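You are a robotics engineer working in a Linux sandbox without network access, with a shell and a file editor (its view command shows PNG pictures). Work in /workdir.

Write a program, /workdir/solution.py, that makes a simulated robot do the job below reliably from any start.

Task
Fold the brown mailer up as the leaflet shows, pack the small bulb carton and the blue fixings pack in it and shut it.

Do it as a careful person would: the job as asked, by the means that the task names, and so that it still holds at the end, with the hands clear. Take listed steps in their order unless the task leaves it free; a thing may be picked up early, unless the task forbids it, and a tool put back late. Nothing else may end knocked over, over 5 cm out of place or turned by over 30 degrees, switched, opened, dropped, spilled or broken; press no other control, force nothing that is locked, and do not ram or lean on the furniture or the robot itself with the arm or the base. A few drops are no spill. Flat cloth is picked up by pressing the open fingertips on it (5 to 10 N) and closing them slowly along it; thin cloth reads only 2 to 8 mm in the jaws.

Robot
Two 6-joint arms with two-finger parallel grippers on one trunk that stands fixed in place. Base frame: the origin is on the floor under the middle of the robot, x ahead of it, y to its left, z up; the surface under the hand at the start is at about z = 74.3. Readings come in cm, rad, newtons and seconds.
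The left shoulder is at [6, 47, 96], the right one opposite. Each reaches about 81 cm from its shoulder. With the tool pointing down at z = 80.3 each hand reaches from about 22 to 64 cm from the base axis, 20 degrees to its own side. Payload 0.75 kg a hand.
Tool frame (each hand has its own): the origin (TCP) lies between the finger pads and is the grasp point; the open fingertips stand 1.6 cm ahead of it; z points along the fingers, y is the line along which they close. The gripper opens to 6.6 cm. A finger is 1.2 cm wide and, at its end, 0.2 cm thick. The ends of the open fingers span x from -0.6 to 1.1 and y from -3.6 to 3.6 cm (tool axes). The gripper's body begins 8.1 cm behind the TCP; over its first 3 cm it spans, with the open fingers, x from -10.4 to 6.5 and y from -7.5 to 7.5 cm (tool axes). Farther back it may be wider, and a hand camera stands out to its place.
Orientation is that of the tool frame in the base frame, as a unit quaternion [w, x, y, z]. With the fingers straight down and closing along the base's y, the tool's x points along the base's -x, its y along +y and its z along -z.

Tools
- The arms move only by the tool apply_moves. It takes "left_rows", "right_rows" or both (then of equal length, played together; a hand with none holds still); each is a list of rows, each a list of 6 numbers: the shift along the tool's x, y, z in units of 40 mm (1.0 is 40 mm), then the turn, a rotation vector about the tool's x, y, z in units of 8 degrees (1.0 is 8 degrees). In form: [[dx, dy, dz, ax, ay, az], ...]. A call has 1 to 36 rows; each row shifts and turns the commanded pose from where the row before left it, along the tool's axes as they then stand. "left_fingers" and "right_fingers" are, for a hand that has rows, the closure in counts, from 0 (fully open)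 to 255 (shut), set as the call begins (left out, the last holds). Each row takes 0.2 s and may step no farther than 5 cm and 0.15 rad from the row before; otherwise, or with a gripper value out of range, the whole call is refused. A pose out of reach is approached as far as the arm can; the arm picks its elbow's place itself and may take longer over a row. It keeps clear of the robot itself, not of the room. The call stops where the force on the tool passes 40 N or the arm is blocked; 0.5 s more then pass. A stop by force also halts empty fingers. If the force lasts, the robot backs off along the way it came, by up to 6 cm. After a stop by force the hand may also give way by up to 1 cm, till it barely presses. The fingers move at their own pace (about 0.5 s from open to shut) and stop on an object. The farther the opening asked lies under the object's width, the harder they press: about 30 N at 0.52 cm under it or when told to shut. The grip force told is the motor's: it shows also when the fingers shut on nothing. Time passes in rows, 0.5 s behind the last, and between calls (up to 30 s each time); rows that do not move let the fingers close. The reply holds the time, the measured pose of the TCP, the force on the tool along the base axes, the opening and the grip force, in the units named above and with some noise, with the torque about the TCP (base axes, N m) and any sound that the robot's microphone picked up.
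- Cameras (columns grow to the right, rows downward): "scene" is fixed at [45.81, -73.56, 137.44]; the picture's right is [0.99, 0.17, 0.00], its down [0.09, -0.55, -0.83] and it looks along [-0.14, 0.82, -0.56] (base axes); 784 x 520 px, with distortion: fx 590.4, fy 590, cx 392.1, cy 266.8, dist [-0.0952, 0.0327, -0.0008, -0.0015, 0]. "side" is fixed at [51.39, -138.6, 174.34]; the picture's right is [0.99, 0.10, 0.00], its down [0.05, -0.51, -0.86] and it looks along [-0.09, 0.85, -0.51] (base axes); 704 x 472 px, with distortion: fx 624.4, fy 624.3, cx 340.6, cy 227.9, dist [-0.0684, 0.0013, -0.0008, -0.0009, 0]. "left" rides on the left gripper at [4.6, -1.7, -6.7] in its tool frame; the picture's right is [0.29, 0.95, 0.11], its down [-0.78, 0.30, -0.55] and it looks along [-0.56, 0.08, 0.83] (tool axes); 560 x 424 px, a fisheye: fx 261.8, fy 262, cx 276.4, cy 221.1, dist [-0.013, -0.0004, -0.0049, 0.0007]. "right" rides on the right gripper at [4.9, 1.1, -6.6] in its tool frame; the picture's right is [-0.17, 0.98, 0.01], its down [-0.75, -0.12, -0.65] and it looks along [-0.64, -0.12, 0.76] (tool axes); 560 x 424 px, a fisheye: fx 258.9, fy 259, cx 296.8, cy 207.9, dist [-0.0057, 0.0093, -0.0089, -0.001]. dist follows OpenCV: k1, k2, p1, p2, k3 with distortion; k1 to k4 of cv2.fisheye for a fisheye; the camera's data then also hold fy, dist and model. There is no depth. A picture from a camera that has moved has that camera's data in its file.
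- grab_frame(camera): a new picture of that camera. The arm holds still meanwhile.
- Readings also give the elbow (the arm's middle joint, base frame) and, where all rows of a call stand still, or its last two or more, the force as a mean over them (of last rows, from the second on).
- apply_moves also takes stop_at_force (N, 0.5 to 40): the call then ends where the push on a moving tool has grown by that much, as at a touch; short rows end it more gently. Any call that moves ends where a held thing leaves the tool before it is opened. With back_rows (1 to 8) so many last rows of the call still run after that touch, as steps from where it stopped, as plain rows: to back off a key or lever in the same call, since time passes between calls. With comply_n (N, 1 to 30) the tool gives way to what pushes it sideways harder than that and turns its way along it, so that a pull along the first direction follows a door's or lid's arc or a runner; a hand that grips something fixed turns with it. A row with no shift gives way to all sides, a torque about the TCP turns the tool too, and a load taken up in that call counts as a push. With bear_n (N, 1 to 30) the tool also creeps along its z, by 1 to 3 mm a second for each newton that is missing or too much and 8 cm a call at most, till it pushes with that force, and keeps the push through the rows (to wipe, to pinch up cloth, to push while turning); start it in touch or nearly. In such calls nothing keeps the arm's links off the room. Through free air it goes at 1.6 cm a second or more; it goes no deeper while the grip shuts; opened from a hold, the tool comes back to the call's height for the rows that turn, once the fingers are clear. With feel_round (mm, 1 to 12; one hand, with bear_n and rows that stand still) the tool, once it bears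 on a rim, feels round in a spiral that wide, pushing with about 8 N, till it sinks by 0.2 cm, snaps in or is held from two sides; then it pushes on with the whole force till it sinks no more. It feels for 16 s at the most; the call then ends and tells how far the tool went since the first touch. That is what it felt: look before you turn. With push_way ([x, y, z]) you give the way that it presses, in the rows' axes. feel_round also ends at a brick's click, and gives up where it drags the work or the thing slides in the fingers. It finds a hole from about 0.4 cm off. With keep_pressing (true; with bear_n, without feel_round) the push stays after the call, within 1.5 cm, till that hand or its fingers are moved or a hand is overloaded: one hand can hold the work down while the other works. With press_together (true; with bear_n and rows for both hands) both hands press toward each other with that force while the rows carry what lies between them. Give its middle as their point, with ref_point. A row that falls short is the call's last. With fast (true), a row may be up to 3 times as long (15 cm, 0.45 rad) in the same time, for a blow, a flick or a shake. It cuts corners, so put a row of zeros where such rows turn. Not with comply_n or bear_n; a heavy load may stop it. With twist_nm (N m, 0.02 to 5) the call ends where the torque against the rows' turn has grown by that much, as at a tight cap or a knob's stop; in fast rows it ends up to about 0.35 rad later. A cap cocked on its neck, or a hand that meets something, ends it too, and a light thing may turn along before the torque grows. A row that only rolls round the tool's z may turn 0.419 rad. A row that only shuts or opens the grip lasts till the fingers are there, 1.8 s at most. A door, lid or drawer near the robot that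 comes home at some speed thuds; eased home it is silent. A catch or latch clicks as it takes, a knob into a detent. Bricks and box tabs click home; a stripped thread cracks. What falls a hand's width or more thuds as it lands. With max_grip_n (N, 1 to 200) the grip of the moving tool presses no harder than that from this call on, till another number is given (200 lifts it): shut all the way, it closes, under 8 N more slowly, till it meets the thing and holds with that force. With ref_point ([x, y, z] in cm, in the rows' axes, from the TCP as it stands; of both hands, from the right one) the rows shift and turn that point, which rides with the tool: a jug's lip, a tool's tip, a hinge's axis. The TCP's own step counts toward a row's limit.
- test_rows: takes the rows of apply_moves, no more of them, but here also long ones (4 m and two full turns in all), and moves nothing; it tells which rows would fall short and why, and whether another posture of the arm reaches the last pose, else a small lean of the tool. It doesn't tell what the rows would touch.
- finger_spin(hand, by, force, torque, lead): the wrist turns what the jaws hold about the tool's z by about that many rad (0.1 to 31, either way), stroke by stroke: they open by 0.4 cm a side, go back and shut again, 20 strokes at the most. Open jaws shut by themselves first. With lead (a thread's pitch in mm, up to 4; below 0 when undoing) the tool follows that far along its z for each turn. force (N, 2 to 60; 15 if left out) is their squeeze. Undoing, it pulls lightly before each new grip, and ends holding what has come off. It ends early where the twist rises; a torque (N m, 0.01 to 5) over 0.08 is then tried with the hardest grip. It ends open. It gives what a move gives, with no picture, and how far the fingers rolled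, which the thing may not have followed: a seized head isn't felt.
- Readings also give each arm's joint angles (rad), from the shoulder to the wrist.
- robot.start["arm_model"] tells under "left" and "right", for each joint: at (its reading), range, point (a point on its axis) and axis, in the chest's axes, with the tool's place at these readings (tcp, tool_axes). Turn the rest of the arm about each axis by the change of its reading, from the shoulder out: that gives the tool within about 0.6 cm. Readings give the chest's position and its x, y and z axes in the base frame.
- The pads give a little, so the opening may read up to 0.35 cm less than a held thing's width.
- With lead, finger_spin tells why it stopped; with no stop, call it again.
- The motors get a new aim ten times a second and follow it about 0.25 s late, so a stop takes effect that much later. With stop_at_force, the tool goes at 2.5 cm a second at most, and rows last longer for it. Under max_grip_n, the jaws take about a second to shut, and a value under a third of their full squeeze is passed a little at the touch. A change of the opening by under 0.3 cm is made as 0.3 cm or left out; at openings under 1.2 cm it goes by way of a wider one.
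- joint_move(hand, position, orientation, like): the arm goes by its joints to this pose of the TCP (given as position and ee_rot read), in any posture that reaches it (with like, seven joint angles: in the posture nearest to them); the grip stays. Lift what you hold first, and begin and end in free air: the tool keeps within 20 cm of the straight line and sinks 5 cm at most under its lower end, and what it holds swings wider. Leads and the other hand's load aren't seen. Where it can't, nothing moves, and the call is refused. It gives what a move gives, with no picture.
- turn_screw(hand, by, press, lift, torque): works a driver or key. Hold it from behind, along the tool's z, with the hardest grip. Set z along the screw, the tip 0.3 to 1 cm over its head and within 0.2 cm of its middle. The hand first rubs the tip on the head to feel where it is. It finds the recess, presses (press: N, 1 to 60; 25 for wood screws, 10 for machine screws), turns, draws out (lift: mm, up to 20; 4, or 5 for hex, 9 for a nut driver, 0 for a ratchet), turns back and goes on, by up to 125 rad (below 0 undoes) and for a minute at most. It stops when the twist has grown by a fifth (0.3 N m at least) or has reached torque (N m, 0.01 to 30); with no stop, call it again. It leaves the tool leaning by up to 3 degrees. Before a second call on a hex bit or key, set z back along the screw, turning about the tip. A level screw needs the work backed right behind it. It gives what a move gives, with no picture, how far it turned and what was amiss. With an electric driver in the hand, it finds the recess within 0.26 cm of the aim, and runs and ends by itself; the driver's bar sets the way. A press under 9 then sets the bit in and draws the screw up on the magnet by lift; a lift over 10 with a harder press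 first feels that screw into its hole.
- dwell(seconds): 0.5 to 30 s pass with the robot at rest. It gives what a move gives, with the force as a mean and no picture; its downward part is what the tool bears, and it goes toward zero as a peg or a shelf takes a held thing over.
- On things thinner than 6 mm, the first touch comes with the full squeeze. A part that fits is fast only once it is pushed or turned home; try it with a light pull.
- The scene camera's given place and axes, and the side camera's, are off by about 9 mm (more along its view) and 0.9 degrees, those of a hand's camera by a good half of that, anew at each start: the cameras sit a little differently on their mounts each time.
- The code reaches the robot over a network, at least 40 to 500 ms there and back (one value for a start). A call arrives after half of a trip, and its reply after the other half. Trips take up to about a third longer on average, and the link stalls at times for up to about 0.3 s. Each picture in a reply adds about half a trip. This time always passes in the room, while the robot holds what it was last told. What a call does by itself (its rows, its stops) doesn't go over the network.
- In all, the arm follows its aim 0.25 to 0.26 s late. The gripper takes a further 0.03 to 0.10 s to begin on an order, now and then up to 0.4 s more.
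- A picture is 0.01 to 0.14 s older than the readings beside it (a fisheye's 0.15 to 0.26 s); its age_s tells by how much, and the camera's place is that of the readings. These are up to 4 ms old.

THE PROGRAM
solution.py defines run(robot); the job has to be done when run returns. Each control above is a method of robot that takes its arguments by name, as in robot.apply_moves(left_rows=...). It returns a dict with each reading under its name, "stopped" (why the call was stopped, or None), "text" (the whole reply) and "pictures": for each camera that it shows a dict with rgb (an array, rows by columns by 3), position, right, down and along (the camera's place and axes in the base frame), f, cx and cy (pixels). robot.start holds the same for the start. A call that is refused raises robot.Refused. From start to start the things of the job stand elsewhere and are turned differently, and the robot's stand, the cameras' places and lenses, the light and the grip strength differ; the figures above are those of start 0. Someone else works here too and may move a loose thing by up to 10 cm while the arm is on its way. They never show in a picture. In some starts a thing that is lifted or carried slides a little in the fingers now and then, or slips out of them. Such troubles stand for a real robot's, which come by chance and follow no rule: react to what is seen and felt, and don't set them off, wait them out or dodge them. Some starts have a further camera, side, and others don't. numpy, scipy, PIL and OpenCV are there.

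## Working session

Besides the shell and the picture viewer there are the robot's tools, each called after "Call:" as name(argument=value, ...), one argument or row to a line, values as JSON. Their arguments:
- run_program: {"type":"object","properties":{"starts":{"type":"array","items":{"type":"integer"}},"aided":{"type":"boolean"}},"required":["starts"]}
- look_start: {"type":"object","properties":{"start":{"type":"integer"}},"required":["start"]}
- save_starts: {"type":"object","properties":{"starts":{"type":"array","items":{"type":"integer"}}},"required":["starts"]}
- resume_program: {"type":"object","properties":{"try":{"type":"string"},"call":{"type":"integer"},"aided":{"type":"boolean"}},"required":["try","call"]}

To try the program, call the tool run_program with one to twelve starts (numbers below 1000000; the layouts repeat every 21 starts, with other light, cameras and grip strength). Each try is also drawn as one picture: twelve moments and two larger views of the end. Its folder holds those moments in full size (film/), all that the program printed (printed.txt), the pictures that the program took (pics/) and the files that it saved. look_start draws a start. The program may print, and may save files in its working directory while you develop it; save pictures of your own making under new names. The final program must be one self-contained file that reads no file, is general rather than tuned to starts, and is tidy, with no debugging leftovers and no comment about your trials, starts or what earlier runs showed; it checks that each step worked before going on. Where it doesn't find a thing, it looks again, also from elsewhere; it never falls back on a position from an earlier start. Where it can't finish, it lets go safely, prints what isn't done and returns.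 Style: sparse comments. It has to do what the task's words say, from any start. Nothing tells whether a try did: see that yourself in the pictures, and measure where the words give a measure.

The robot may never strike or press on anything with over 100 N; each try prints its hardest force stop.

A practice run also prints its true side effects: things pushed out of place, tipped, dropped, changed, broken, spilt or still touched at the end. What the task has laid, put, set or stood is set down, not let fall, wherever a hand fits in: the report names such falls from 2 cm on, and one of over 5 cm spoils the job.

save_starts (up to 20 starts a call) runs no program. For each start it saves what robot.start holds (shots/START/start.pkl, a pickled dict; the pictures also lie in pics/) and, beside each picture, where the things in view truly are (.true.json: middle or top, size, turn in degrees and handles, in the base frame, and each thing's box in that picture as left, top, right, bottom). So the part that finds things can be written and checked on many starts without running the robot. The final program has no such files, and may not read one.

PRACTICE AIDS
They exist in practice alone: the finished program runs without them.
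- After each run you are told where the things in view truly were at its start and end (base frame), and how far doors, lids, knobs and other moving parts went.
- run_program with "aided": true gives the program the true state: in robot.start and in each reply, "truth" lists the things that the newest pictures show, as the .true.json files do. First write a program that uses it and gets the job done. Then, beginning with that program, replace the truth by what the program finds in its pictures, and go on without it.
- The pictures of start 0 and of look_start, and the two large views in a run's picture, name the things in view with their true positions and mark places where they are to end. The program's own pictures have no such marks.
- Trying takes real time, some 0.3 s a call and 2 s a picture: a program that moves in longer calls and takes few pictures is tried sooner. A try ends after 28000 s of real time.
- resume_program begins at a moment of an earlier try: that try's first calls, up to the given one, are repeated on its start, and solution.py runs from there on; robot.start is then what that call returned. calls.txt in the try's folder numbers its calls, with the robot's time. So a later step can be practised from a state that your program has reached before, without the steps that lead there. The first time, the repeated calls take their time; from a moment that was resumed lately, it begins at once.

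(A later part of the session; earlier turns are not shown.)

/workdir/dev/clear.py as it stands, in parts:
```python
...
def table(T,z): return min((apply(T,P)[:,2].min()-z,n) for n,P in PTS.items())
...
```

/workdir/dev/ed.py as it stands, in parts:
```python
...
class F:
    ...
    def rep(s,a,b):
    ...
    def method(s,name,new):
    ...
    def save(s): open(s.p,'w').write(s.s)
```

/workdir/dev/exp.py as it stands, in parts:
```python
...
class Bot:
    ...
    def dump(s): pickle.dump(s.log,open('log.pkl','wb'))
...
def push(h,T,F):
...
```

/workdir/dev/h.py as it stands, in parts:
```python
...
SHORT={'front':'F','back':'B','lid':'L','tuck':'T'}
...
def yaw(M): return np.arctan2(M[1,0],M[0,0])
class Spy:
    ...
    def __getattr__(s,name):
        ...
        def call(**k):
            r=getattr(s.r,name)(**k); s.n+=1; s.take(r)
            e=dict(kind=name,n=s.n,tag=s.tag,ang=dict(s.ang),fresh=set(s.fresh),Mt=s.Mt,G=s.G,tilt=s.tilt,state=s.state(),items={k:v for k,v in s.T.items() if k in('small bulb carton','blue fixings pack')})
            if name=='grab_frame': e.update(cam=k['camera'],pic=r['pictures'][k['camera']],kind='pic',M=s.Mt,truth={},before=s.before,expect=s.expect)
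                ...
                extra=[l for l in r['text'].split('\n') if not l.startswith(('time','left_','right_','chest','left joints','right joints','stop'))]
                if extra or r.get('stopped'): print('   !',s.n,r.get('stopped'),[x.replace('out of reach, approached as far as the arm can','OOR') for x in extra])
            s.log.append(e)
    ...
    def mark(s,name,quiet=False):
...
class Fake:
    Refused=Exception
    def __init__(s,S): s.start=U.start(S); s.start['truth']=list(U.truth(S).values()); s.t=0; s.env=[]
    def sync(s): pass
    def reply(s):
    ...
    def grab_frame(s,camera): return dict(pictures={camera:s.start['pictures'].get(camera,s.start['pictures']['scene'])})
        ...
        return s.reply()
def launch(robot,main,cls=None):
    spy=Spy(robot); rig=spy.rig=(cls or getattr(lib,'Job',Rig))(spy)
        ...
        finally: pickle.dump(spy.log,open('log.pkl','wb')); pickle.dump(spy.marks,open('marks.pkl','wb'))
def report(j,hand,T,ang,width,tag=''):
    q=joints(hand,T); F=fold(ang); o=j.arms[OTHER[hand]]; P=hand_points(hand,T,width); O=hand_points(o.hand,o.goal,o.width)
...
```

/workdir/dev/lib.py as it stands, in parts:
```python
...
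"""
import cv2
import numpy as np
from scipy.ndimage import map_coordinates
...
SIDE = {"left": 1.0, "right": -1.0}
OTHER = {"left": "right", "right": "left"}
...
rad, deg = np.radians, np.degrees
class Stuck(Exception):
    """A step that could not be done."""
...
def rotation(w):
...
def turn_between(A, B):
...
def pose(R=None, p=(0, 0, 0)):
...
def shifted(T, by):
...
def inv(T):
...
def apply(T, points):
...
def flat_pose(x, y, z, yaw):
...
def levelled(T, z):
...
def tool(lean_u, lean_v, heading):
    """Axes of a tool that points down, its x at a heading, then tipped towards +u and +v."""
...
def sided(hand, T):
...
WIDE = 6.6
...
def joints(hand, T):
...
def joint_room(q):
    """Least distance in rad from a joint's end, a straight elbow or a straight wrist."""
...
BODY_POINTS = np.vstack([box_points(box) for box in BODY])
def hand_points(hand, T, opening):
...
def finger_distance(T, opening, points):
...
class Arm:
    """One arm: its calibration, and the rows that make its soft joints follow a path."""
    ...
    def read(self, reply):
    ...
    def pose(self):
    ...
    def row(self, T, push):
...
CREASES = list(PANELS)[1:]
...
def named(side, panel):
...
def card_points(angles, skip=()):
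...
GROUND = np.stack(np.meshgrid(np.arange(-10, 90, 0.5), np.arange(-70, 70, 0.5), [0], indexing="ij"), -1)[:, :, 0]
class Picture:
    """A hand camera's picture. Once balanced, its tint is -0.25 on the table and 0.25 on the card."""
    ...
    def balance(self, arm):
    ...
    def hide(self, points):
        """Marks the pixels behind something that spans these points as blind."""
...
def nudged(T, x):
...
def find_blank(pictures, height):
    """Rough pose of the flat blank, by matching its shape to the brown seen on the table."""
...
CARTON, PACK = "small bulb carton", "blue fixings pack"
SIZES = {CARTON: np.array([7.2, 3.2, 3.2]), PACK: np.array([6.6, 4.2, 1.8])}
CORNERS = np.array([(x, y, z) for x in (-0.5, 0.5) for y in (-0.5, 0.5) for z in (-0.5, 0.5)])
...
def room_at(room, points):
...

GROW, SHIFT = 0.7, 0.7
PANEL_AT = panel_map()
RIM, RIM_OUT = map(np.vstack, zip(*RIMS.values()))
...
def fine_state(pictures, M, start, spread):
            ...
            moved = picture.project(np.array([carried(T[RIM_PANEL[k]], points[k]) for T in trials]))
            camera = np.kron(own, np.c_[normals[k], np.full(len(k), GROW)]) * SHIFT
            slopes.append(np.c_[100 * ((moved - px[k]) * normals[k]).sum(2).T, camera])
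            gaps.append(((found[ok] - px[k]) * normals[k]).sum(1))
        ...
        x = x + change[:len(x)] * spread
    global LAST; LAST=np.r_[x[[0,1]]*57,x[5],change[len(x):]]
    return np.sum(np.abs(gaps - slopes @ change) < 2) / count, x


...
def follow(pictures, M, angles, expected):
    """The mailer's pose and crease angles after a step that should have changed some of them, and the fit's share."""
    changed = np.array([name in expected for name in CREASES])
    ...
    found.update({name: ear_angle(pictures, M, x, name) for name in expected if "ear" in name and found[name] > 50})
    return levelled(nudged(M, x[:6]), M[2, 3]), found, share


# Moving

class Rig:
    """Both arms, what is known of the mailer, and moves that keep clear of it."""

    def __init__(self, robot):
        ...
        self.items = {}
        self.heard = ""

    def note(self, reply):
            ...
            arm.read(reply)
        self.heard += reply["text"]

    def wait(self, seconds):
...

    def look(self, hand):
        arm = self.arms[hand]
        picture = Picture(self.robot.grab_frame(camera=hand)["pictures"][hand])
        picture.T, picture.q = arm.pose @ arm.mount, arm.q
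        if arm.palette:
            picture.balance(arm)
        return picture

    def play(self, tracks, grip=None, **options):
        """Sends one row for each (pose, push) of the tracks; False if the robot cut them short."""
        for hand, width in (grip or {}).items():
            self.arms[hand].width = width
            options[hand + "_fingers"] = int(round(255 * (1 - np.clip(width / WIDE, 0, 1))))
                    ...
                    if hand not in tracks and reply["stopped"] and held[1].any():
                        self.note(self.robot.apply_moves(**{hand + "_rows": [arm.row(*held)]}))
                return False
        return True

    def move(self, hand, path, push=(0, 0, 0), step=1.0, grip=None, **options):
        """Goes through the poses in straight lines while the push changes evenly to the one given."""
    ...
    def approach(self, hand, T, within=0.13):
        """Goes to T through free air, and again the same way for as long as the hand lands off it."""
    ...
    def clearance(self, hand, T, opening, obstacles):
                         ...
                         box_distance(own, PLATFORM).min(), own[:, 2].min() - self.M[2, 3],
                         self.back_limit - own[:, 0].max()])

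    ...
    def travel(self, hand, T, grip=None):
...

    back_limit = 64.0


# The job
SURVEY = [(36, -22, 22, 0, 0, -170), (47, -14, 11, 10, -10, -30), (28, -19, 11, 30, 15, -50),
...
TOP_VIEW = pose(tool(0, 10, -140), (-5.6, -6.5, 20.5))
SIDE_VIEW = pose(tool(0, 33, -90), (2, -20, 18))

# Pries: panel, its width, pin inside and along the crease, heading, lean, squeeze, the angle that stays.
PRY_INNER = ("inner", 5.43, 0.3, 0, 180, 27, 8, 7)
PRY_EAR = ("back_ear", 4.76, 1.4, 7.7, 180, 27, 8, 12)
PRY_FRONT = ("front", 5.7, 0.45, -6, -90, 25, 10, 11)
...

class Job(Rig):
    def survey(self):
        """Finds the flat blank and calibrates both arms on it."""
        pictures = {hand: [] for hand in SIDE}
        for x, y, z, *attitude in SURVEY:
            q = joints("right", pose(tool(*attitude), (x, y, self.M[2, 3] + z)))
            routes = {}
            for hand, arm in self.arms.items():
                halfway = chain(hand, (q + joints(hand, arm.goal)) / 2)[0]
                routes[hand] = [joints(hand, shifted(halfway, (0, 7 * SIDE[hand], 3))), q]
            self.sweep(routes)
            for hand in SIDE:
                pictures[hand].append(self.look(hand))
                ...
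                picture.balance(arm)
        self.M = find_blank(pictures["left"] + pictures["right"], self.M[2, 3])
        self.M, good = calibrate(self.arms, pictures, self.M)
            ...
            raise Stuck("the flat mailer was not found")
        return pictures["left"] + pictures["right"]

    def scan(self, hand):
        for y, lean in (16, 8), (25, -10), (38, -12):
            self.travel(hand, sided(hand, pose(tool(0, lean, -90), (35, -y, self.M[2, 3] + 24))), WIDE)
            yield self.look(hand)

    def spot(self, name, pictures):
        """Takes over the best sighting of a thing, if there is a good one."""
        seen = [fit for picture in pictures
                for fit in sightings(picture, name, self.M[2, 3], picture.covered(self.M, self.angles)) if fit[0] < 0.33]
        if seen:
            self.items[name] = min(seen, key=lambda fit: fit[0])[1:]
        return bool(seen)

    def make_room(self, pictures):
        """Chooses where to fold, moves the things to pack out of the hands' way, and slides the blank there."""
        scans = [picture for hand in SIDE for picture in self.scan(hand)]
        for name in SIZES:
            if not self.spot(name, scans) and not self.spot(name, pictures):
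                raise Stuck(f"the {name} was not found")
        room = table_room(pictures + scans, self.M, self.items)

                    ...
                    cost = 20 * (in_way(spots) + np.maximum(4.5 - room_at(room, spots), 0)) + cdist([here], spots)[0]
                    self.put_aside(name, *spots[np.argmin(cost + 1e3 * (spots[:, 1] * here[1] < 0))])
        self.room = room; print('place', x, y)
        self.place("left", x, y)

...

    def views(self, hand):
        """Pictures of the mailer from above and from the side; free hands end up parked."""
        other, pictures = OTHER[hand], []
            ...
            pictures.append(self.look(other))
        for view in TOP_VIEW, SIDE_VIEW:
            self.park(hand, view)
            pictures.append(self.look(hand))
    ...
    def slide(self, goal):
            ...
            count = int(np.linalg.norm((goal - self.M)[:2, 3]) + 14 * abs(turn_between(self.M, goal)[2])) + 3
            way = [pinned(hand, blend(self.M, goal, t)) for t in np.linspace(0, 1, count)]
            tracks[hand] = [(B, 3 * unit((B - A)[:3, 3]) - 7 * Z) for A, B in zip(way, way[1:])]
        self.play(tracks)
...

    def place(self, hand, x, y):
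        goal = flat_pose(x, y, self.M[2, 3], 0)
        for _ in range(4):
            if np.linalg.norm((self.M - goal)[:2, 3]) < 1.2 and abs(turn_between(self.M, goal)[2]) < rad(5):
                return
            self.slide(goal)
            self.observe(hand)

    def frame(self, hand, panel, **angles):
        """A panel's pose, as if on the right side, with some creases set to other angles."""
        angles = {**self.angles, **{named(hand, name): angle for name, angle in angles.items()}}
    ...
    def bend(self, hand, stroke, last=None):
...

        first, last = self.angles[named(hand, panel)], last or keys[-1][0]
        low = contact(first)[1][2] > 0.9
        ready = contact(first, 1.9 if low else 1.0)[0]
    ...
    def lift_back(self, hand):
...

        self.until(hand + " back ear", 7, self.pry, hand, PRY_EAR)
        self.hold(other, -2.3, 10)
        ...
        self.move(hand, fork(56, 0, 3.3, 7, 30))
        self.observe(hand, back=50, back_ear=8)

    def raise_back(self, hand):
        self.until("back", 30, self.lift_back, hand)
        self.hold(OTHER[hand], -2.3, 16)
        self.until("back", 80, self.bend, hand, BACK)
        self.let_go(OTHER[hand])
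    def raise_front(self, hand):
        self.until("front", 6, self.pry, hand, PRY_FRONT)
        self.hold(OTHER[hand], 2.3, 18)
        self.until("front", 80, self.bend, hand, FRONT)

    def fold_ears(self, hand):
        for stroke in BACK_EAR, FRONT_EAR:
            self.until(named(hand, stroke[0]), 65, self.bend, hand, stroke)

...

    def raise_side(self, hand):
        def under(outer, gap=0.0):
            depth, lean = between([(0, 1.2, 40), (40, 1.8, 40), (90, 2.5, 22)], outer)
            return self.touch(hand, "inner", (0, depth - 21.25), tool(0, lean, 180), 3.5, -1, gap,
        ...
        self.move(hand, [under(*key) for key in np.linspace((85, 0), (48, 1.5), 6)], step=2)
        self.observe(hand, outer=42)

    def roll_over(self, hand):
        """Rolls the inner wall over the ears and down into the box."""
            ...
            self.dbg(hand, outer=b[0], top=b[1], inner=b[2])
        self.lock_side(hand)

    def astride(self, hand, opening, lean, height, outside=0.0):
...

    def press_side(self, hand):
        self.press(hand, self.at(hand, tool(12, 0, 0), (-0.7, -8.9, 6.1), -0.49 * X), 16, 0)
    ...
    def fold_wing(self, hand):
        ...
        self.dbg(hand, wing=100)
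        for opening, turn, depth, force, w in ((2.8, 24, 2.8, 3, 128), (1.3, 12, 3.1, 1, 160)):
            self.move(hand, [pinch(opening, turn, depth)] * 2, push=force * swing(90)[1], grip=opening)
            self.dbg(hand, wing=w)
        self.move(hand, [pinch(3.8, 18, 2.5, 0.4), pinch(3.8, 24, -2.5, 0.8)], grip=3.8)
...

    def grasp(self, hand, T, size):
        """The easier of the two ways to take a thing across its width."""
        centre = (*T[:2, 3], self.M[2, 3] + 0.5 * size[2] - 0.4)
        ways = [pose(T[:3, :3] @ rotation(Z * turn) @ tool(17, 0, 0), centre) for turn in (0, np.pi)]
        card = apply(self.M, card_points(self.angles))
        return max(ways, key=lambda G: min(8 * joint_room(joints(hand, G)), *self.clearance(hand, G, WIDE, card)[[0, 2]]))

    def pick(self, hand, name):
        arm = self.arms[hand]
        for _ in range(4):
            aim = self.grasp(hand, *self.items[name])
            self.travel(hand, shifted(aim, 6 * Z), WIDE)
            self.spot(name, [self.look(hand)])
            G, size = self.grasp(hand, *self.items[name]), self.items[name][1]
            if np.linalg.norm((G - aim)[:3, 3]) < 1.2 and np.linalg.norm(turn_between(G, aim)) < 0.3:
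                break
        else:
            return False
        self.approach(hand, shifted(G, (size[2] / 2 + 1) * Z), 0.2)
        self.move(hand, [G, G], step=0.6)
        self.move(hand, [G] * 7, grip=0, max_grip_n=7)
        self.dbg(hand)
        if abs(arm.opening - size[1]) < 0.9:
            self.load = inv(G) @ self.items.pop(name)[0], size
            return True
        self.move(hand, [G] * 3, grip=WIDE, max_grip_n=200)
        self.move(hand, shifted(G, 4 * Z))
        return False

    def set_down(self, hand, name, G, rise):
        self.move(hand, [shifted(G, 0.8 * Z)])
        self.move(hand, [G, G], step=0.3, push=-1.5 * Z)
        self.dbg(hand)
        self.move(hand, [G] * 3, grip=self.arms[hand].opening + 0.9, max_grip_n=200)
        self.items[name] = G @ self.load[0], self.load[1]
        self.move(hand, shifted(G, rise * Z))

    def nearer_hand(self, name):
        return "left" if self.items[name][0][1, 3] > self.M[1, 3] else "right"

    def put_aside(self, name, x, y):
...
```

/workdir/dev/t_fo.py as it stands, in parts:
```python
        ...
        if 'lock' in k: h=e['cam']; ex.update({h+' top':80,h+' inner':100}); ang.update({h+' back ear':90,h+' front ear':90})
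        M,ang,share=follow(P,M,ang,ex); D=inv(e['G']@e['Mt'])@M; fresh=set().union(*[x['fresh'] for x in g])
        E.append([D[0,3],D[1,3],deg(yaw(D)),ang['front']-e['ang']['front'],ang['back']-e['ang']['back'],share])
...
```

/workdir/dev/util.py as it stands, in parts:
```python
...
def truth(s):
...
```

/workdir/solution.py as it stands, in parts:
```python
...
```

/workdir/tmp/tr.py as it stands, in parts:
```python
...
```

```bash
cd /workdir/dev && python3 - <<'E'
from h import *
for s in list(range(21,41)):
    T=U.truth(s); M=U.flat_pose(T); T0=U.truth(s-21)
    f=lambda t:(f"{t['centre'][0]:.0f},{t['centre'][1]:.0f} y{t['yaw']:.0f} t{t.get('tilt')} h{t['foot_top_z'][1]-t['foot_top_z'][0]:.1f}" if t else None)
    print(s,M[:3,3].round(0),round(deg(yaw(M))),*[f(T.get(n)) for n in SIZES],'|',*[T0[n].get('tilt') for n in SIZES if n in T0])
E
```

```text
21 [37.  3. 74.] 42 38,-24 y-74 t0 h3.1 30,40 y-111 t0 h1.8 | 0 0
22 [33. -8. 74.] -28 38,27 y-104 t0 h3.0 33,-37 y-67 t0 h1.8 | 0 0
23 [33. -1. 73.] 25 38,-36 y-70 t0 h3.1 36,23 y-109 t0 h1.9 | 0 0
24 [32. -2. 75.] 18 32,-46 y-97 t0 h3.2 36,20 y-127 t0 h1.9 | 0 0
25 [33.  6. 73.] -14 33,-30 y-64 t0 h3.3 27,36 y-59 t0 h1.8 | 0 0
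26 [34. -4. 74.] 26 33,-28 y-94 t0 h3.0 31,34 y-89 t0 h1.8 | 0 0
27 [36.  5. 74.] -7 30,-29 y-107 t0 h3.4 34,39 y-94 t0 h1.7 | 0 0
28 [38.  2. 75.] -7 43,-38 y-83 t0 h3.3 32,24 y-77 t0 h1.7 | 0 0
29 [37. 12. 73.] 17 39,-15 y-94 t0 h3.2 41,35 y-117 t0 h1.8 | 0 0
30 [27.  8. 73.] -32 33,-26 y-56 t0 h3.3 26,40 y-38 t0 h1.9 | 0 0
31 [40. -9. 74.] -35 41,-37 y-92 t0 h3.2 42,22 y-110 t0 h1.9 | 0 0
32 [30. -9. 73.] -28 28,-40 y-124 t0 h3.2 28,17 y-138 t0 h1.8 | 0 0
33 [34. -6. 74.] 2 31,-35 y-76 t0 h3.0 36,29 y-104 t0 h1.7 | 0 0
34 [ 40. -16.  74.] -23 40,-43 y-37 t0 h3.2 41,20 y-65 t0 h1.8 | 0 0
35 [39. -6. 75.] -16 37,-36 y-110 t0 h3.4 37,22 y-67 t0 h1.9 | 0 0
36 [ 29. -10.  75.] -13 33,-43 y-105 t0 h3.2 31,20 y-66 t0 h1.9 | 0 0
37 [37.  1. 75.] -31 30,-33 y-113 t0 h3.1 33,27 y-53 t0 h1.8 | 0 0
38 [33. -2. 73.] -29 33,-34 y-90 t0 h3.4 36,25 y-91 t0 h1.7 | 0 0
39 [38.  2. 74.] -31 35,-38 y-108 t0 h3.1 35,28 y-113 t0 h1.7 | 0 0
40 [38.  8. 74.] -19 36,29 y-77 t0 h3.0 40,-29 y-42 t0 h1.9 | 0 0
```

```bash
cd /workdir/dev && python3 tr.py 50.8 right 222 226 | cut -c1-110; python3 tr.py 50.8 left 222 226 | cut -c1-110; python3 tr.py 50.8 right 296 299 | cut -c1-110;  python3 tr.py 50.8 left 296 299 | cut -c1-110; grep -h "place\|rton\|pack" ../runs/050_start{0,11}/out.txt | head -30; grep -h "  !" ../runs/0[34]*/out.txt | sed 's/[0-9]\+/N/g; s/(left hand)\|(right hand)//' | cut -c1-170 | sort | uniq -c | sort -rn | head -12
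```

```text
222 appl dM [ 0.01 -0.15] 0 [  0.05 -12.91   0.48] [  0.05 -12.91   0.48] goal [  0.05 -13.08   0.54] {'li': 1
223 appl dM [ 8.09 -3.31] -8 [  9.35 -17.56   0.35] [  9.35 -17.56   0.35] goal [  9.01 -17.03   0.54] {'li': 
224 appl dM [-2.16  0.51] -2 [ -0.13 -13.12   0.41] [ -0.13 -13.12   0.41] goal [ -0.02 -13.08   0.74] {'li': 
225 appl dM [-2.16  0.51] -2 [  0.16 -12.87   3.1 ] [  0.16 -12.87   3.1 ] goal [ -0.02 -13.08   2.74] {'li': 
226 appl dM [-2.16  0.51] -2 [  0.12 -12.89   3.08] [  0.12 -12.89   3.08] goal [ -0.02 -13.08   2.74] {'li': 
222 appl dM [ 0.01 -0.15] 0 [-0.08 12.81  0.35] [-0.08 12.81  0.35] goal [-0.02 13.08  0.54] {'li': 12, 'rbe':
223 appl dM [ 8.09 -3.31] -8 [11.32  9.    0.29] [11.32  9.    0.29] goal [11.38  9.01  0.54] {'li': 12, 'rbe'
224 appl dM [-2.16  0.51] -2 [-0.06 13.11  0.34] [-0.06 13.11  0.34] goal [-0.02 13.08  0.74] {'li': 12, 'rbe'
225 appl dM [-2.16  0.51] -2 [-0.   12.97  2.51] [-0.   12.97  2.51] goal [-0.02 13.08  2.74] {'li': 12, 'rbe'
226 appl dM [-2.16  0.51] -2 [ 3.2  13.11  2.99] [-3.33 12.9   2.13] goal [ 3.25 13.19  3.18] {'li': 12, 'rbe'
296 appl dM [ 0.01 -0.03] 0 [ -0.23 -12.75   0.35] [ -0.23 -12.75   0.35] goal [ -0.   -13.08   0.54] {'lbe': 
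297 appl dM [-6.1   0.79] 0 [ -8.87 -12.07   0.37] [ -8.87 -12.07   0.37] goal [ -8.26 -12.16   0.55] {'F': 85
298 appl dM [ 1.61 -0.06] 2 [ -0.5  -12.96   0.91] [ -0.5  -12.96   0.91] goal [  0.   -13.08   0.75] {'F': 85
299 appl dM [ 1.61 -0.06] 2 [ -0.25 -12.91   2.93] [ -0.25 -12.91   2.93] goal [  0.   -13.08   2.75] {'lbe': 
296 appl dM [ 0.01 -0.03] 0 [-0.37 12.99  0.22] [-0.37 12.99  0.22] goal [-0.03 13.08  0.54] {'lbe': -3, 'lfe'
297 appl dM [-6.1   0.79] 0 [-7.75 14.14  0.38] [-7.75 14.14  0.38] goal [-7.49 13.98  0.55] {'F': 85, 'lbe': 
298 appl dM [ 1.61 -0.06] 2 [-0.47 13.26  0.46] [-0.47 13.26  0.46] goal [ 0.   13.08  0.75] {'F': 85, 'lbe': 
299 appl dM [ 1.61 -0.06] 2 [-0.21 13.16  2.39] [-0.21 13.16  2.39] goal [ 0.   13.08  2.75] {'lbe': -3, 'lfe'
36 rton [-17.6 -21.1   1.6] -74.0 0 err [-0.   0.2 -0. ] 0 [-0.1 -0.1 -0.1]
36 pack [19.4 32.6  0.9] -111.0 0 err [ 0.2 -0.3  0.1] -1 [-0.1 -0.1  0.1]
38 rton [-17.6 -21.1   1.6] -74.0 0 err [-0.2  0.2 -0. ] 0 [-0.1 -0.  -0.1]
place 33.0 3
66 place dM 1.1,-0.4,0.0,5.6
85 place dM 0.2,0.1,0.0,0.1
220 place dM -1.2,0.1,0.0,1.8 B=77 rfe=1
275 place dM 0.5,0.0,0.0,0.4 B=76 L=0
36 rton [ 12.7 -29.1   1.6] -124.0 0 err [-0.   0.1  0. ] -1 [0. 0. 0.]
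36 pack [-13.7  21.5   0.9] -138.0 0 err [-0.2 -0.2  0. ] 1 [-0.1  0.  -0.1]
38 pack [-13.7  21.5   0.9] -138.0 0 err [-0.1 -0.2  0. ] 1 [-0.   0.  -0.1]
place 29.5 3
66 place dM 0.7,-0.6,0.0,-4.1
202 place dM -1.5,0.2,0.0,-0.0 B=78 L=0
221 place dM 0.1,-0.1,0.0,-0.0
287 place dM 1.3,-0.4,0.0,0.5
306 place dM -0.3,0.0,0.0,0.1
      6    ! N stopped in row N : the held thing left the tool; the commanded pose is now the measured one []
      2    ! N stopped in row N : the force on the tool passed its limit at N N (the readings are from after the stop); the commanded pose is now the measured one []
      2    ! N None ['left hand OOR: row N (row N: joint N at its end (N is at the shoulder); short by N.N cm and N.N rad)']
      2    ! N None ['heard: click, click']
      2    ! N None ["right hand OOR: row N (row N: the arm would meet the robot's body; short by N.N cm and N.N rad)"]
```

```bash
cd /workdir && cp -r src tmp/src_054 && python3 - <<'E'
import sys,re; sys.path.insert(0,'dev')
from ed import F
f=F('35_track')
f.rep("    global LAST; LAST=np.r_[x[[0,1]]*57,x[5],change[len(x):]]\n","")
f.rep("GROW, SHIFT = 0.7, 0.7\n","")
f.rep("np.kron(own, np.c_[normals[k], np.full(len(k), GROW)]) * SHIFT","np.kron(own, np.c_[0.7 * normals[k], np.full(len(k), 0.5)])")
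f.rep("camera = np.kron","camera_error = np.kron"); f.rep(".T, camera])",".T, camera_error])")

f=F('40_rig')
f.rep('''        self.heard = ""
''','''        self.load = None
        self.clicks = 0
''')
f.rep('self.heard += reply["text"]','self.clicks += reply["text"].count("click")')
f.method('look','''
    def look(self, hand):
        arm, other = self.arms[hand], self.arms[OTHER[hand]]
        picture = Picture(self.robot.grab_frame(camera=hand)["pictures"][hand])
        picture.T, picture.q = arm.pose @ arm.mount, arm.q
        if arm.palette:
            picture.balance(arm)
        if other.push.any():
            for part in np.split(hand_points(other.hand, other.pose, other.opening), [len(BODY_POINTS)]):
                picture.hide(part)
        return picture
''')
f.rep('''False if the robot cut them short."""''','''False if the robot cut them short harmlessly."""''')
f.rep('''[arm.row(*held)]}))
                return False
''','''[arm.row(*held)]}))
                if reply["stopped"] and (self.load or "left the tool" not in reply["stopped"]):
                    raise Stuck(reply["stopped"])
                return False
''')
f.rep("self.back_limit - own","FARTHEST - own")
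f.rep("\n    back_limit = 64.0\n","")
f.rep("# Moving\n","# Moving\n\nFARTHEST = 64.0\n\n")

f=F('50_job')
f.s=re.sub(r'\n *self\.dbg\(.*','',f.s); f.save()
f.rep("SIDE_VIEW = pose(tool(0, 33, -90), (2, -20, 18))\n","SIDE_VIEW = pose(tool(0, 26, -90), (2, -21, 18))\nLOW_VIEW = pose(tool(0, 38, -90), (0, -24, 11))\n")
f.rep('''class Job(Rig):
    def survey(self):
        """Finds the flat blank and calibrates both arms on it."""
        pictures = {hand: [] for hand in SIDE}
        for x, y, z, *attitude in SURVEY:
            q = joints("right", pose(tool(*attitude), (x, y, self.M[2, 3] + z)))
''','''class Job(Rig):
    def __init__(self, robot):
        super().__init__(robot)
        self.outlook = TOP_VIEW
        self.bench = 36.0

    def tour(self, rise):
        """Pictures of the table from many sides, with both hands moving as mirror images."""
        pictures = {hand: [] for hand in SIDE}
        for x, y, z, *attitude in SURVEY:
            q = joints("right", pose(tool(*attitude), (x, y, self.M[2, 3] + z + rise)))
''')
a=f.s.index("        self.M = find_blank(pictures"); b=f.s.index("    def scan(")
f.s=f.s[:a]+'''        return pictures

    def survey(self):
        """Finds the flat blank and calibrates both arms on it."""
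        mounts = {hand: arm.mount for hand, arm in self.arms.items()}
        for rise in 0, 2, 4:
            pictures = self.tour(rise)
            both = pictures["left"] + pictures["right"]
            M, good = calibrate(self.arms, pictures, find_blank(both, self.M[2, 3]))
            if good:
                self.M = M
                return both
            for hand, arm in self.arms.items():
                arm.offset, arm.mount = np.zeros(6), mounts[hand]
        raise Stuck("the flat mailer was not found")

'''+f.s[b:]; f.save()
f.method('scan','''
    def scan(self, hand, x=35):
        for y, lean in (16, 8), (25, -10), (38, -12):
            self.travel(hand, sided(hand, pose(tool(0, lean, -90), (x, -y, self.M[2, 3] + 24))), WIDE)
            yield self.look(hand)
''')
f.rep('''    def make_room(self, pictures):
        """Chooses where to fold, moves the things to pack out of the hands' way, and slides the blank there."""
        scans = [picture for hand in SIDE for picture in self.scan(hand)]
        for name in SIZES:
            if not self.spot(name, scans) and not self.spot(name, pictures):
                raise Stuck(f"the {name} was not found")
''','''    def find(self, name, pictures):
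        """Finds a thing in these pictures, or else by looking over the whole table."""
        for x in 35, 44, 27:
            if self.spot(name, pictures):
                return
            pictures = [picture for hand in SIDE for picture in self.views(hand) + list(self.scan(hand, x))]
        if not self.spot(name, pictures):
            raise Stuck(f"the {name} was not found")

    def make_room(self):
        """Chooses where to fold, moves the things to pack out of the hands' way, and slides the blank there."""
        pictures = self.survey()
        scans = [picture for hand in SIDE for picture in self.scan(hand)]
        for name in SIZES:
            if not self.spot(name, scans):
                self.find(name, pictures)
''')
f.rep('''        self.room = room; print('place', x, y)
''','''        self.bench += np.clip(2 - room_at(room, np.array([(self.bench - 4, -8.5), (self.bench - 4, 10)])).min(), 0, 1.5)
        self.observe("left")
''')
f.rep("self.put_aside(name, *spots[np.argmin(cost + 1e3 * (spots[:, 1] * here[1] < 0))])","self.handle(name, self.put_aside, spots[np.argmin(cost + 1e3 * (spots[:, 1] * here[1] < 0))])")
f.rep("        for view in TOP_VIEW, SIDE_VIEW:\n","        for view in self.outlook, *more, SIDE_VIEW:\n")
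f.rep("def views(self, hand):","def views(self, hand, *more):")
f.rep('Pictures of the mailer from above and from the side;','Pictures of the mailer from several sides;')
f.method('until','''
    def observe(self, hand, **expected):
        """Sees how the mailer stands after a step that should have left some creases at these angles."""
        expected = {named(hand, name): angle for name, angle in expected.items()}
        before, self.angles = self.angles, {**self.angles, **expected}
        fits = [follow(self.views(hand), self.M, before, expected)]
        if fits[0][0] < 0.72:
            pictures = self.views(hand, LOW_VIEW)
            walls = {name: self.angles[name] for name in ("front", "back", "lid", "left outer", "right outer")}
            fits = [follow(pictures, self.M, before, {**loose, **expected}) for loose in ({}, walls)]
        share, M, angles = max(fits, key=lambda fit: fit[0])
        if share < 0.55:
            raise Stuck("the mailer is no longer recognised")
        self.M, self.angles = M, angles

    def withdraw(self, hand):
        """Puts back or lets go of whatever the hand has, and backs it away."""
        arm = self.arms[hand]
        if self.load and self.load.hand == hand:
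            self.wait(1.5)
            if arm.opening > self.load.size[1] - 0.9:
                above = shifted(self.load.grasp, OVER_WALL * Z)
                self.move(hand, shifted(arm.goal, (above - arm.goal)[2, 3] * Z))
                self.travel(hand, above)
                self.set_down(hand, self.load.grasp, 1)
            self.load = None
        T = arm.pose
        self.move(hand, [T] * 3, grip=min(arm.opening + 1.5, WIDE), max_grip_n=200)
        self.move(hand, shifted(T, 2 * Z - 4 * T[:3, 2]))

    def until(self, hand, panel, wanted, step, *arguments, least=None):
        """Repeats a step till a panel stays folded that far, or at least as far as the next steps need."""
        crease = named(hand, panel)
        for _ in range(3):
            if self.angles[crease] >= wanted:
                return
            try:
                step(hand, *arguments)
            except Stuck:
                self.withdraw(hand)
                self.observe(hand, **{panel: wanted})
        if self.angles[crease] < (least or wanted):
            raise Stuck(f"the {crease} panel does not stay folded")
''')
f.rep("for t in np.linspace(0, 1, count)]\n            tracks","for t in np.linspace(0, 1.12, count)]\n            tracks")
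f.method('place','''
    def place(self, hand, x, y):
        goal = flat_pose(x, y, self.M[2, 3], 0)
        for slack in 1, 1, 1, 1, 1.5, 2:
            if max(np.linalg.norm((self.M - goal)[:2, 3]) / 1.2, abs(turn_between(self.M, goal)[2]) / rad(5)) < slack:
                return
            self.slide(goal)
            self.observe(hand)
        raise Stuck("the mailer does not slide into place")
''')
f.rep("        first, last = self.angles[named(hand, panel)], last or keys[-1][0]\n","        first = self.angles[named(hand, panel)]\n        last, seconds = (last, 0.5) if last else (keys[-1][0], seconds)\n")
f.rep('self.until(hand + " back ear", 7, self.pry, hand, PRY_EAR)','self.until(hand, "back_ear", 8, self.pry, PRY_EAR, least=5)')
f.rep("self.observe(hand, back=50, back_ear=8)","self.observe(hand, back=43, back_ear=8)")
f.rep('self.until("back", 30, self.lift_back, hand)','self.until(hand, "back", 30, self.lift_back)')
f.rep('self.until("back", 80, self.bend, hand, BACK)','self.until(hand, "back", 85, self.bend, BACK, least=76)')
f.rep('self.until("front", 6, self.pry, hand, PRY_FRONT)','self.until(hand, "front", 6.5, self.pry, PRY_FRONT, least=4.5)')
f.rep('self.until("front", 80, self.bend, hand, FRONT)','self.until(hand, "front", 80, self.bend, FRONT, least=72)')
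f.rep('self.until(named(hand, stroke[0]), 65, self.bend, hand, stroke)','self.until(hand, stroke[0], 82, self.bend, stroke, least=60)')
f.rep('PRY_INNER = ("inner", 5.43, 0.3, 0, 180, 27, 8, 7)','PRY_INNER = ("inner", 5.43, 0.3, 0, 180, 27, 8, 10)')
f.rep('180, 27, 8, 12)','180, 27, 8, 14)')
f.rep("        self.observe(hand, outer=42)\n",'''        self.observe(hand, outer=40, top=1, inner=13)
        if self.angles[hand + " outer"] < 15 < self.angles[hand + " top"]:
            for stroke in BACK_EAR, FRONT_EAR:
                self.bend(hand, stroke)
''')
f.rep('''    def raise_side(self, hand):
''','''    def raise_side(self, hand):
        """Scoops the side wall up. If only its upper part comes, the ears are in its way and are folded further."""
''')
f.rep("def roll_over(self, hand):","def roll_over(self, hand, clicks):")
f.rep("        self.lock_side(hand)\n","        self.lock_side(hand, clicks)\n")
f.method('lock_side','''
    def lock_side(self, hand, clicks):
        """Pinches the foot of the double wall and rocks it down till the tabs click into their slots."""
        self.move(hand, [self.astride(hand, 4.2, -2, 1.4, 0.2)] * 2, push=-2 * Z, step=0.4)
        for opening, lean in (3.2, -1), (2.3, 2), (0, 5):
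            self.move(hand, [self.astride(hand, opening, lean, 1.35)] * 3, step=0.3, grip=opening)
        for lean, force in (1, 9), (-3, 15), (-5, 18), (3, 18), (-5, 20), (3, 18), (-5, 20):
            self.move(hand, [self.astride(hand, 0, lean, 1.1)] * 2, push=-force * Z)
            if self.clicks >= clicks or self.arms[hand].opening < 0.4:
                break
        self.move(hand, [self.astride(hand, 0, 0, 1.1)] * 2, push=-4 * Z)
        self.unclamp(hand)
        self.angles.update({hand + " back ear": 90, hand + " front ear": 90})
        self.observe(hand, outer=90, top=80, inner=100)
''')
f.method('press_side','''
    def seat_tabs(self, hand, clicks):
        for u in -0.7, -2.5, 0.5:
            if self.clicks < clicks:
                self.press(hand, self.at(hand, tool(14, 5, 0), (u, -8.9, 6.1), -0.49 * X), 17, 0)
                self.wait(1)
                self.let_go(hand)
                self.observe(hand)

    def fold_side(self, hand, clicks):
        self.until(hand, "outer", 28, self.raise_side)
        self.until(hand, "outer", 80, self.roll_over, clicks)
        self.angles.update({hand + " outer": 90, hand + " top": 80, hand + " inner": 100})
        self.seat_tabs(hand, clicks)
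''')
f.rep('''        for opening, turn, depth, force, w in ((2.8, 24, 2.8, 3, 128), (1.3, 12, 3.1, 1, 160)):
            self.move(hand, [pinch(opening, turn, depth)] * 2, push=force * swing(90)[1], grip=opening)
''','''        for opening, turn, depth, force in (2.8, 24, 2.8, 3), (1.3, 12, 3.1, 1):
            self.move(hand, [pinch(opening, turn, depth)] * 2, push=force * swing(90)[1], grip=opening)
        self.wait(3)
''')
a=f.s.index("    def grasp(")
f.s=f.s[:a]+'''    def grasp(self, hand, T, size):
        """The easier of the two ways to take a thing across its width, and how wide the fingers may open there."""
        centre = (*T[:2, 3], self.M[2, 3] + 0.5 * size[2] - 0.4)
        ways = [pose(T[:3, :3] @ rotation(Z * turn) @ tool(17, 0, 0), centre) for turn in (0, np.pi)]
        card = apply(self.M, card_points(self.angles))
        G = max(ways, key=lambda G: min(8 * joint_room(joints(hand, G)), *self.clearance(hand, G, WIDE, card)[[0, 2]]))
        return G, WIDE if finger_distance(G, WIDE, card) > 0.4 else size[1] + 1

    def pick(self, hand, name):
        arm = self.arms[hand]
        for _ in range(4):
            aim = self.grasp(hand, *self.items[name])[0]
            self.travel(hand, shifted(aim, 6.5 * Z), WIDE)
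            self.find(name, [self.look(hand)])
            (G, opening), size = self.grasp(hand, *self.items[name]), self.items[name][1]
            if np.linalg.norm((G - aim)[:3, 3]) < 1.2 and np.linalg.norm(turn_between(G, aim)) < 0.3:
                break
        self.travel(hand, shifted(G, 6.5 * Z), opening)
        self.approach(hand, shifted(G, (size[2] / 2 + 1) * Z), 0.2)
        self.move(hand, [G, G], step=0.6)
        self.move(hand, [G] * 7, grip=0, max_grip_n=7)
        if abs(arm.opening - size[1]) > 0.9:
            raise Stuck(f"the fingers missed the {name}")
        self.load = Load(hand, name, G, *self.items[name])

    def set_down(self, hand, G, rise):
        self.move(hand, [shifted(G, 0.8 * Z)])
        self.move(hand, [G, G], step=0.3, push=-1.5 * Z)
        load, self.load = self.load, None
        self.items[load.name] = G @ inv(load.grasp) @ load.place, load.size
        self.move(hand, [G] * 3, grip=self.arms[hand].opening + 0.9, max_grip_n=200)
        self.move(hand, shifted(G, rise * Z))

    def handle(self, name, carry, *arguments):
        """Picks a thing up, carries it somewhere, and sees where it lies afterwards."""
        hand = "left" if self.items[name][0][1, 3] > self.M[1, 3] else "right"
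        try:
            self.pick(hand, name)
            carry(hand, *arguments)
        except Stuck:
            self.withdraw(hand)
        self.find(name, [self.look(hand)])
        return hand

    def put_aside(self, hand, spot):
        G = self.load.grasp
        end = pose(G[:3, :3], (*spot, G[2, 3]))
        self.move(hand, [shifted(G, 1.2 * Z), shifted(end, 1.2 * Z)])
        self.set_down(hand, end, 6.5)

    def put_in(self, hand):
        G = self.load.grasp
        height, v = G[2, 3] - self.M[2, 3], self.load.size[1] / 2 - 5.3
        if any(self.packed(name) and SIDE[hand] * self.corners(name)[:, 1].mean() > 0 for name in SIZES):
            v = -v
        slot = self.at(hand, tool(17, 0, 0), (0.4, v, height))
        beside = self.at(hand, tool(17, 0, 0), (-1.5, -17, height))
        if abs(apply(inv(self.M), G[:3, 3])[1]) > 16:
            self.move(hand, shifted(G, 3.5 * Z))
            self.travel(hand, shifted(beside, 3.5 * Z))
            G = beside
        self.move(hand, shifted(G, OVER_WALL * Z), step=1.5)
        self.travel(hand, shifted(slot, OVER_WALL * Z))
        self.approach(hand, shifted(slot, 6.3 * Z), 0.2)
        self.set_down(hand, slot, 6.5)

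    def corners(self, name):
        T, size = self.items[name]
        return apply(inv(self.M) @ T, CORNERS * size)

    def packed(self, name):
        return np.all(abs(self.corners(name) - (0.6, 0, 0)) < (5.3, 7.8, 5))

    def pack(self, name):
        for _ in range(5):
            self.observe(self.handle(name, self.put_in))
            if self.packed(name):
                return
        raise Stuck(f"the {name} does not lie in the box")

    def raise_walls(self):
        for hand in SIDE:
            self.until(hand, "inner", 6, self.pry, PRY_INNER, least=4)
        self.raise_back("left")
        self.place("right", 43.1, 0.5)
        self.raise_front("right")
        self.let_go("left")
        self.place("right", self.bench, 1)

    def fold_sides(self):
        self.hold("left", 0, 14)
        self.fold_ears("right")
        self.clamp_front("right")
        self.let_go("left")
        self.observe("left")
        self.fold_ears("left")
        self.straighten_back("left")
        self.fold_side("left", clicks=2)
        self.clamp_side("left")
        self.unclamp("right")
        self.observe("right")
        self.fold_side("right", clicks=4)
        self.drag("left", self.bench, 0.5)
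        self.unclamp("left")
        self.observe("left")
        self.seat_tabs("left", clicks=4)

    def shut_box(self):
        self.outlook = LOW_VIEW
        self.clamp_front("left")
        self.observe("right")
        self.until("right", "tuck", 40, self.fold_tuck)
        self.unclamp("left")
        for hand in "right", "left":
            self.clamp_front(OTHER[hand], -0.3, 10, 2.2, 96, 14)
            self.observe(hand)
            self.until(hand, "wing", 75, self.fold_wing)
            self.unclamp(OTHER[hand], 20)
            self.observe(OTHER[hand])
        self.until("right", "lid", 86, self.shut_lid)
        if self.angles["tuck"] < 45:
            raise Stuck("the tuck is not behind the front wall")


def run(robot):
    job = Job(robot)
    steps = [("laying the mailer ready", job.make_room),
             ("raising the front and back walls", job.raise_walls),
             ("folding the side walls", job.fold_sides),
             ("packing the bulb carton", lambda: job.pack(CARTON)),
             ("packing the fixings pack", lambda: job.pack(PACK)),
             ("shutting the lid", job.shut_box)]
    try:
        while steps:
            steps[0][1]()
            del steps[0]
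    except (Stuck, robot.Refused) as trouble:
        print(f"Stopped: {trouble}. Not done: {', '.join(name for name, _ in steps)}.")
        for hand in SIDE:
            with suppress(Stuck, robot.Refused):
                job.withdraw(hand)
        return
    print("The mailer is folded, packed and shut." + " Not all four tabs were heard to click." * (job.clicks < 4))
'''
f.rep("LOW_VIEW = pose(tool(0, 38, -90), (0, -24, 11))\n","LOW_VIEW = pose(tool(0, 38, -90), (0, -24, 11))\nOVER_WALL = 8.0\nLoad = namedtuple(\"Load\", \"hand name grasp place size\")\n")
f=F('00_base')
f.rep('import cv2\n','from collections import namedtuple\nfrom contextlib import suppress\n\nimport cv2\n')

# harness
s=open('dev/h.py').read()
a=s.index("def launch("); b=s.index("def report(")
s=s[:a]+'''def launch(robot,main=None):
    spy=Spy(robot); rig=spy.rig=lib.Job(spy); spy.dry=isinstance(robot,Fake); seen,own=rig.observe,rig.spot; said={}
    def observe(hand,**expect):
        tag=sys._getframe(1).f_code.co_name; spy.before=dict(rig.angles); spy.expect={named(hand,k):v for k,v in expect.items()}; M0=rig.M
        spy.obs+=1; spy.tag=f'{spy.obs}:{tag}'; spy.shares=[]; n0=len(spy.log)
        try: seen(hand,**expect)
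        finally: spy.tag=''
        if spy.dry: return
        fresh=set().union(*[e['fresh'] for e in spy.log[n0:]]); t=f'{spy.n} {tag}'; v=lambda D:f'{D[0,3]:.1f},{D[1,3]:.1f},{deg(yaw(D)):.0f}'
        if len(spy.shares)>1 or spy.shares[0]<80: t+=f' share{spy.shares}'
        D=inv(M0)@rig.M
        if np.abs(D[:2,3]).max()>1.2 or abs(yaw(D))>.08: t+=' moved '+v(D)
        if spy.Mt is not None:
            D=inv(spy.G@spy.Mt)@rig.M
            if np.abs(D[:2,3]).max()>.35 or abs(yaw(D))>.02: t+=' ERR '+v(D)
        for n in CREASES:
            off=n in fresh and abs(rig.angles[n]-spy.ang[n]-said.get(n,0))>5
            if off: said[n]=rig.angles[n]-spy.ang[n]; off=abs(said[n])>5
            if off or n in list(spy.expect)[:1]: t+=f' {SHORT[n]}{rig.angles[n]:.0f}'+(f'/{spy.ang[n]:.0f}' if n in fresh and abs(rig.angles[n]-spy.ang[n])>2 else '')
        print(t); spy.mark(tag+str(spy.n),True)
    def follow(pictures,M,angles,expected,real=lib.follow):
        r=(1,M,{**angles,**expected}) if spy.dry else real(pictures,M,angles,expected); spy.shares.append(round(100*r[0])); return r
    def calibrate(*a,real=lib.calibrate):
        M,good=(spy.Mt,True) if spy.dry else real(*a)
        if spy.Mt is not None: spy.G=M@inv(spy.Mt)
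        print('cal',good,spy.G[:3,3].round(1)); return M,good
    def spot(name,pics=()):
        t=spy.T.get(name); T=t and spy.G@flat_pose(*t['centre'],rad(t['yaw']))
        if spy.dry: rig.items.setdefault(name,(T,np.array(t['size']))); return True
        ok=own(name,pics); e=(rig.items[name][0]-T)[:3,3] if t and ok else np.zeros(3)
        print(spy.n,name[-4:]+(','.join(f'{x:.0f}' for x in T[:2,3]) if t else ''),*(['err',e.round(1)] if np.abs(e).max()>.45 else [] if ok else ['MISSED'])); return ok
    spy.obs=0; spy.before={}; spy.expect={}; rig.spot=spot; rig.observe=observe; lib.follow=follow; lib.calibrate=calibrate
    if main is None: lib.Job=lambda r:rig; main=lambda j,s:lib.run(s)
    if spy.dry:
        lib.find_blank=lambda *a:spy.Mt; lib.table_room=lambda *a:np.full(GROUND.shape[:2],9.)
        robot.spy=spy; robot.rows={}; row=Arm.row
        def spyrow(a,T,p): robot.rows.setdefault(a.hand,[]).append(T); return row(a,T,p)
        Arm.row=spyrow; main(rig,spy); print('calls',spy.n,'time',round(robot.t)); return
    with open('out.txt','w',buffering=1) as f, contextlib.redirect_stdout(f):
        try: main(rig,spy)
        except Exception: print(traceback.format_exc()[-700:])
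        finally: pickle.dump(spy.log,open('log.pkl','wb')); pickle.dump(spy.marks,open('marks.pkl','wb'))
'''+s[b:]
s=s.replace("e=dict(kind=name,n=s.n,","e=dict(where=[f.name for f in traceback.extract_stack() if f.filename.endswith('lib.py') and f.name not in('run','until','move','play','sweep','look','<lambda>')],kind=name,n=s.n,")
s=s.replace("""print('   !',s.n,r.get('stopped'),[x.replace('out of reach, approached as far as the arm can','OOR') for x in extra])""","""print('!',s.n,e['where'][-1:],(r.get('stopped') or '').split(': ')[-1].split(';')[0].split(' (the')[0].replace('the held thing left the tool','left').replace('the force on the tool passed its limit at','FORCE'),*[x.replace('out of reach, approached as far as the arm can','OOR').replace('heard: ','') for x in extra])""")
s=s.replace("    Refused=Exception\n","    Refused=ZeroDivisionError\n")
open('dev/h.py','w').write(s)
f=F('35_track')
f.rep("    return levelled(nudged(M, x[:6]), M[2, 3]), found, share","    return share, levelled(nudged(M, x[:6]), M[2, 3]), found")
f.rep('''"""The mailer's pose and crease angles after a step that should have changed some of them, and the fit's share."""''','''"""Share of the outline found, pose and crease angles, after a step that should have changed some of these."""''')
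E
sed -i 's/M,ang,share=follow/share,M,ang=follow/' dev/t_fo.py dev/t_ear.py
cat > dev/full <<'E'
#!/bin/bash
echo "import sys; sys.path.insert(0,'/workdir/dev')
from h import launch
def run(robot): launch(robot)" > /workdir/solution.py
/workdir/dev/dry $1
E
cat > dev/o <<'E'
#!/bin/bash
cd /workdir
n=${RUN:-$(ls runs | tail -1 | cut -d_ -f1)}
for d in runs/${n}_start${S:-*}; do echo "== $d"; sed -n "/${1:-.}/,\$p" $d/out.txt | grep -v '^ \+\(~\|try\|raise\|\^\)\|^Traceback' | tr -s ' ' | tr -d "'" | cut -c1-200 | ${F:-cat} | paste -sd'|'; done
E
chmod +x dev/full; time dev/full 8; free -g | head -2
```

```text
cal True [0. 0. 0.]
   warn 154: {'ljoint': -0.01} ['raise_back', 'until', 'lift_back', 'move']
   warn 155: {'ltable': 0.88} ['raise_back', 'until', 'lift_back', 'move']
   warn 156: {'ltable': 0.8} ['raise_back', 'until', 'lift_back', 'move']
   warn 157: {'ltable': 0.8} ['raise_back', 'until', 'lift_back', 'move']
   warn 160: {'ltable': 0.8} ['views', 'park', 'travel', 'move']
   warn 170: {'ltable': 0.96} ['until', 'bend', 'travel', 'sweep']
   warn 171: {'ltable': 0.05} ['until', 'bend', 'approach', 'move']
   warn 172: {'ltable': 0.05} ['raise_back', 'until', 'bend', 'move']
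   warn 173: {'ltable': 0.05} ['raise_walls', 'raise_back', 'until', 'bend']
The mailer is folded, packed and shut. Not all four tabs were heard to click.
calls 709 time 1304
               total        used        free      shared  buff/cache   available
Mem:               3           0           3           0           0           3
real	0m15.169s
user	0m14.447s
sys	0m0.417s
```

```bash
cd /workdir && python3 - <<'E'
import sys,re; sys.path.insert(0,'dev')
from ed import F
f=F('50_job')
a=f.s.index('BACK = ("back"'); b=f.s.index('FRONT = ("front", 4.5')
f.s=f.s[:a]+'''BACK = ("back", 0, 0, 3.5, 18, [(40, 14.3, -7.8, -22, 68, -114), (70, 13.3, -7.8, -21, 68, -115),
                                (100, 13.2, -7.8, -20, 68, -116), (153, 13, -7.8, -15, 50, -118)])
'''+f.s[b:]; f.save()
E
dev/full 13
```

```text
cal True [0. 0. 0.]
   warn 141: {'ljoint': -0.0} ['raise_back', 'until', 'lift_back', 'move']
   warn 142: {'ltable': 0.88} ['raise_back', 'until', 'lift_back', 'move']
   warn 143: {'ltable': 0.8} ['raise_back', 'until', 'lift_back', 'move']
   warn 144: {'ltable': 0.8} ['raise_back', 'until', 'lift_back', 'move']
   warn 147: {'ltable': 0.8} ['views', 'park', 'travel', 'move']
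   warn 158: {'ltable': 0.91} ['until', 'bend', 'approach', 'move']
   warn 159: {'ltable': 0.91} ['raise_back', 'until', 'bend', 'move']
   warn 160: {'ltable': 0.91} ['raise_walls', 'raise_back', 'until', 'bend']
The mailer is folded, packed and shut. Not all four tabs were heard to click.
calls 695 time 1265
```

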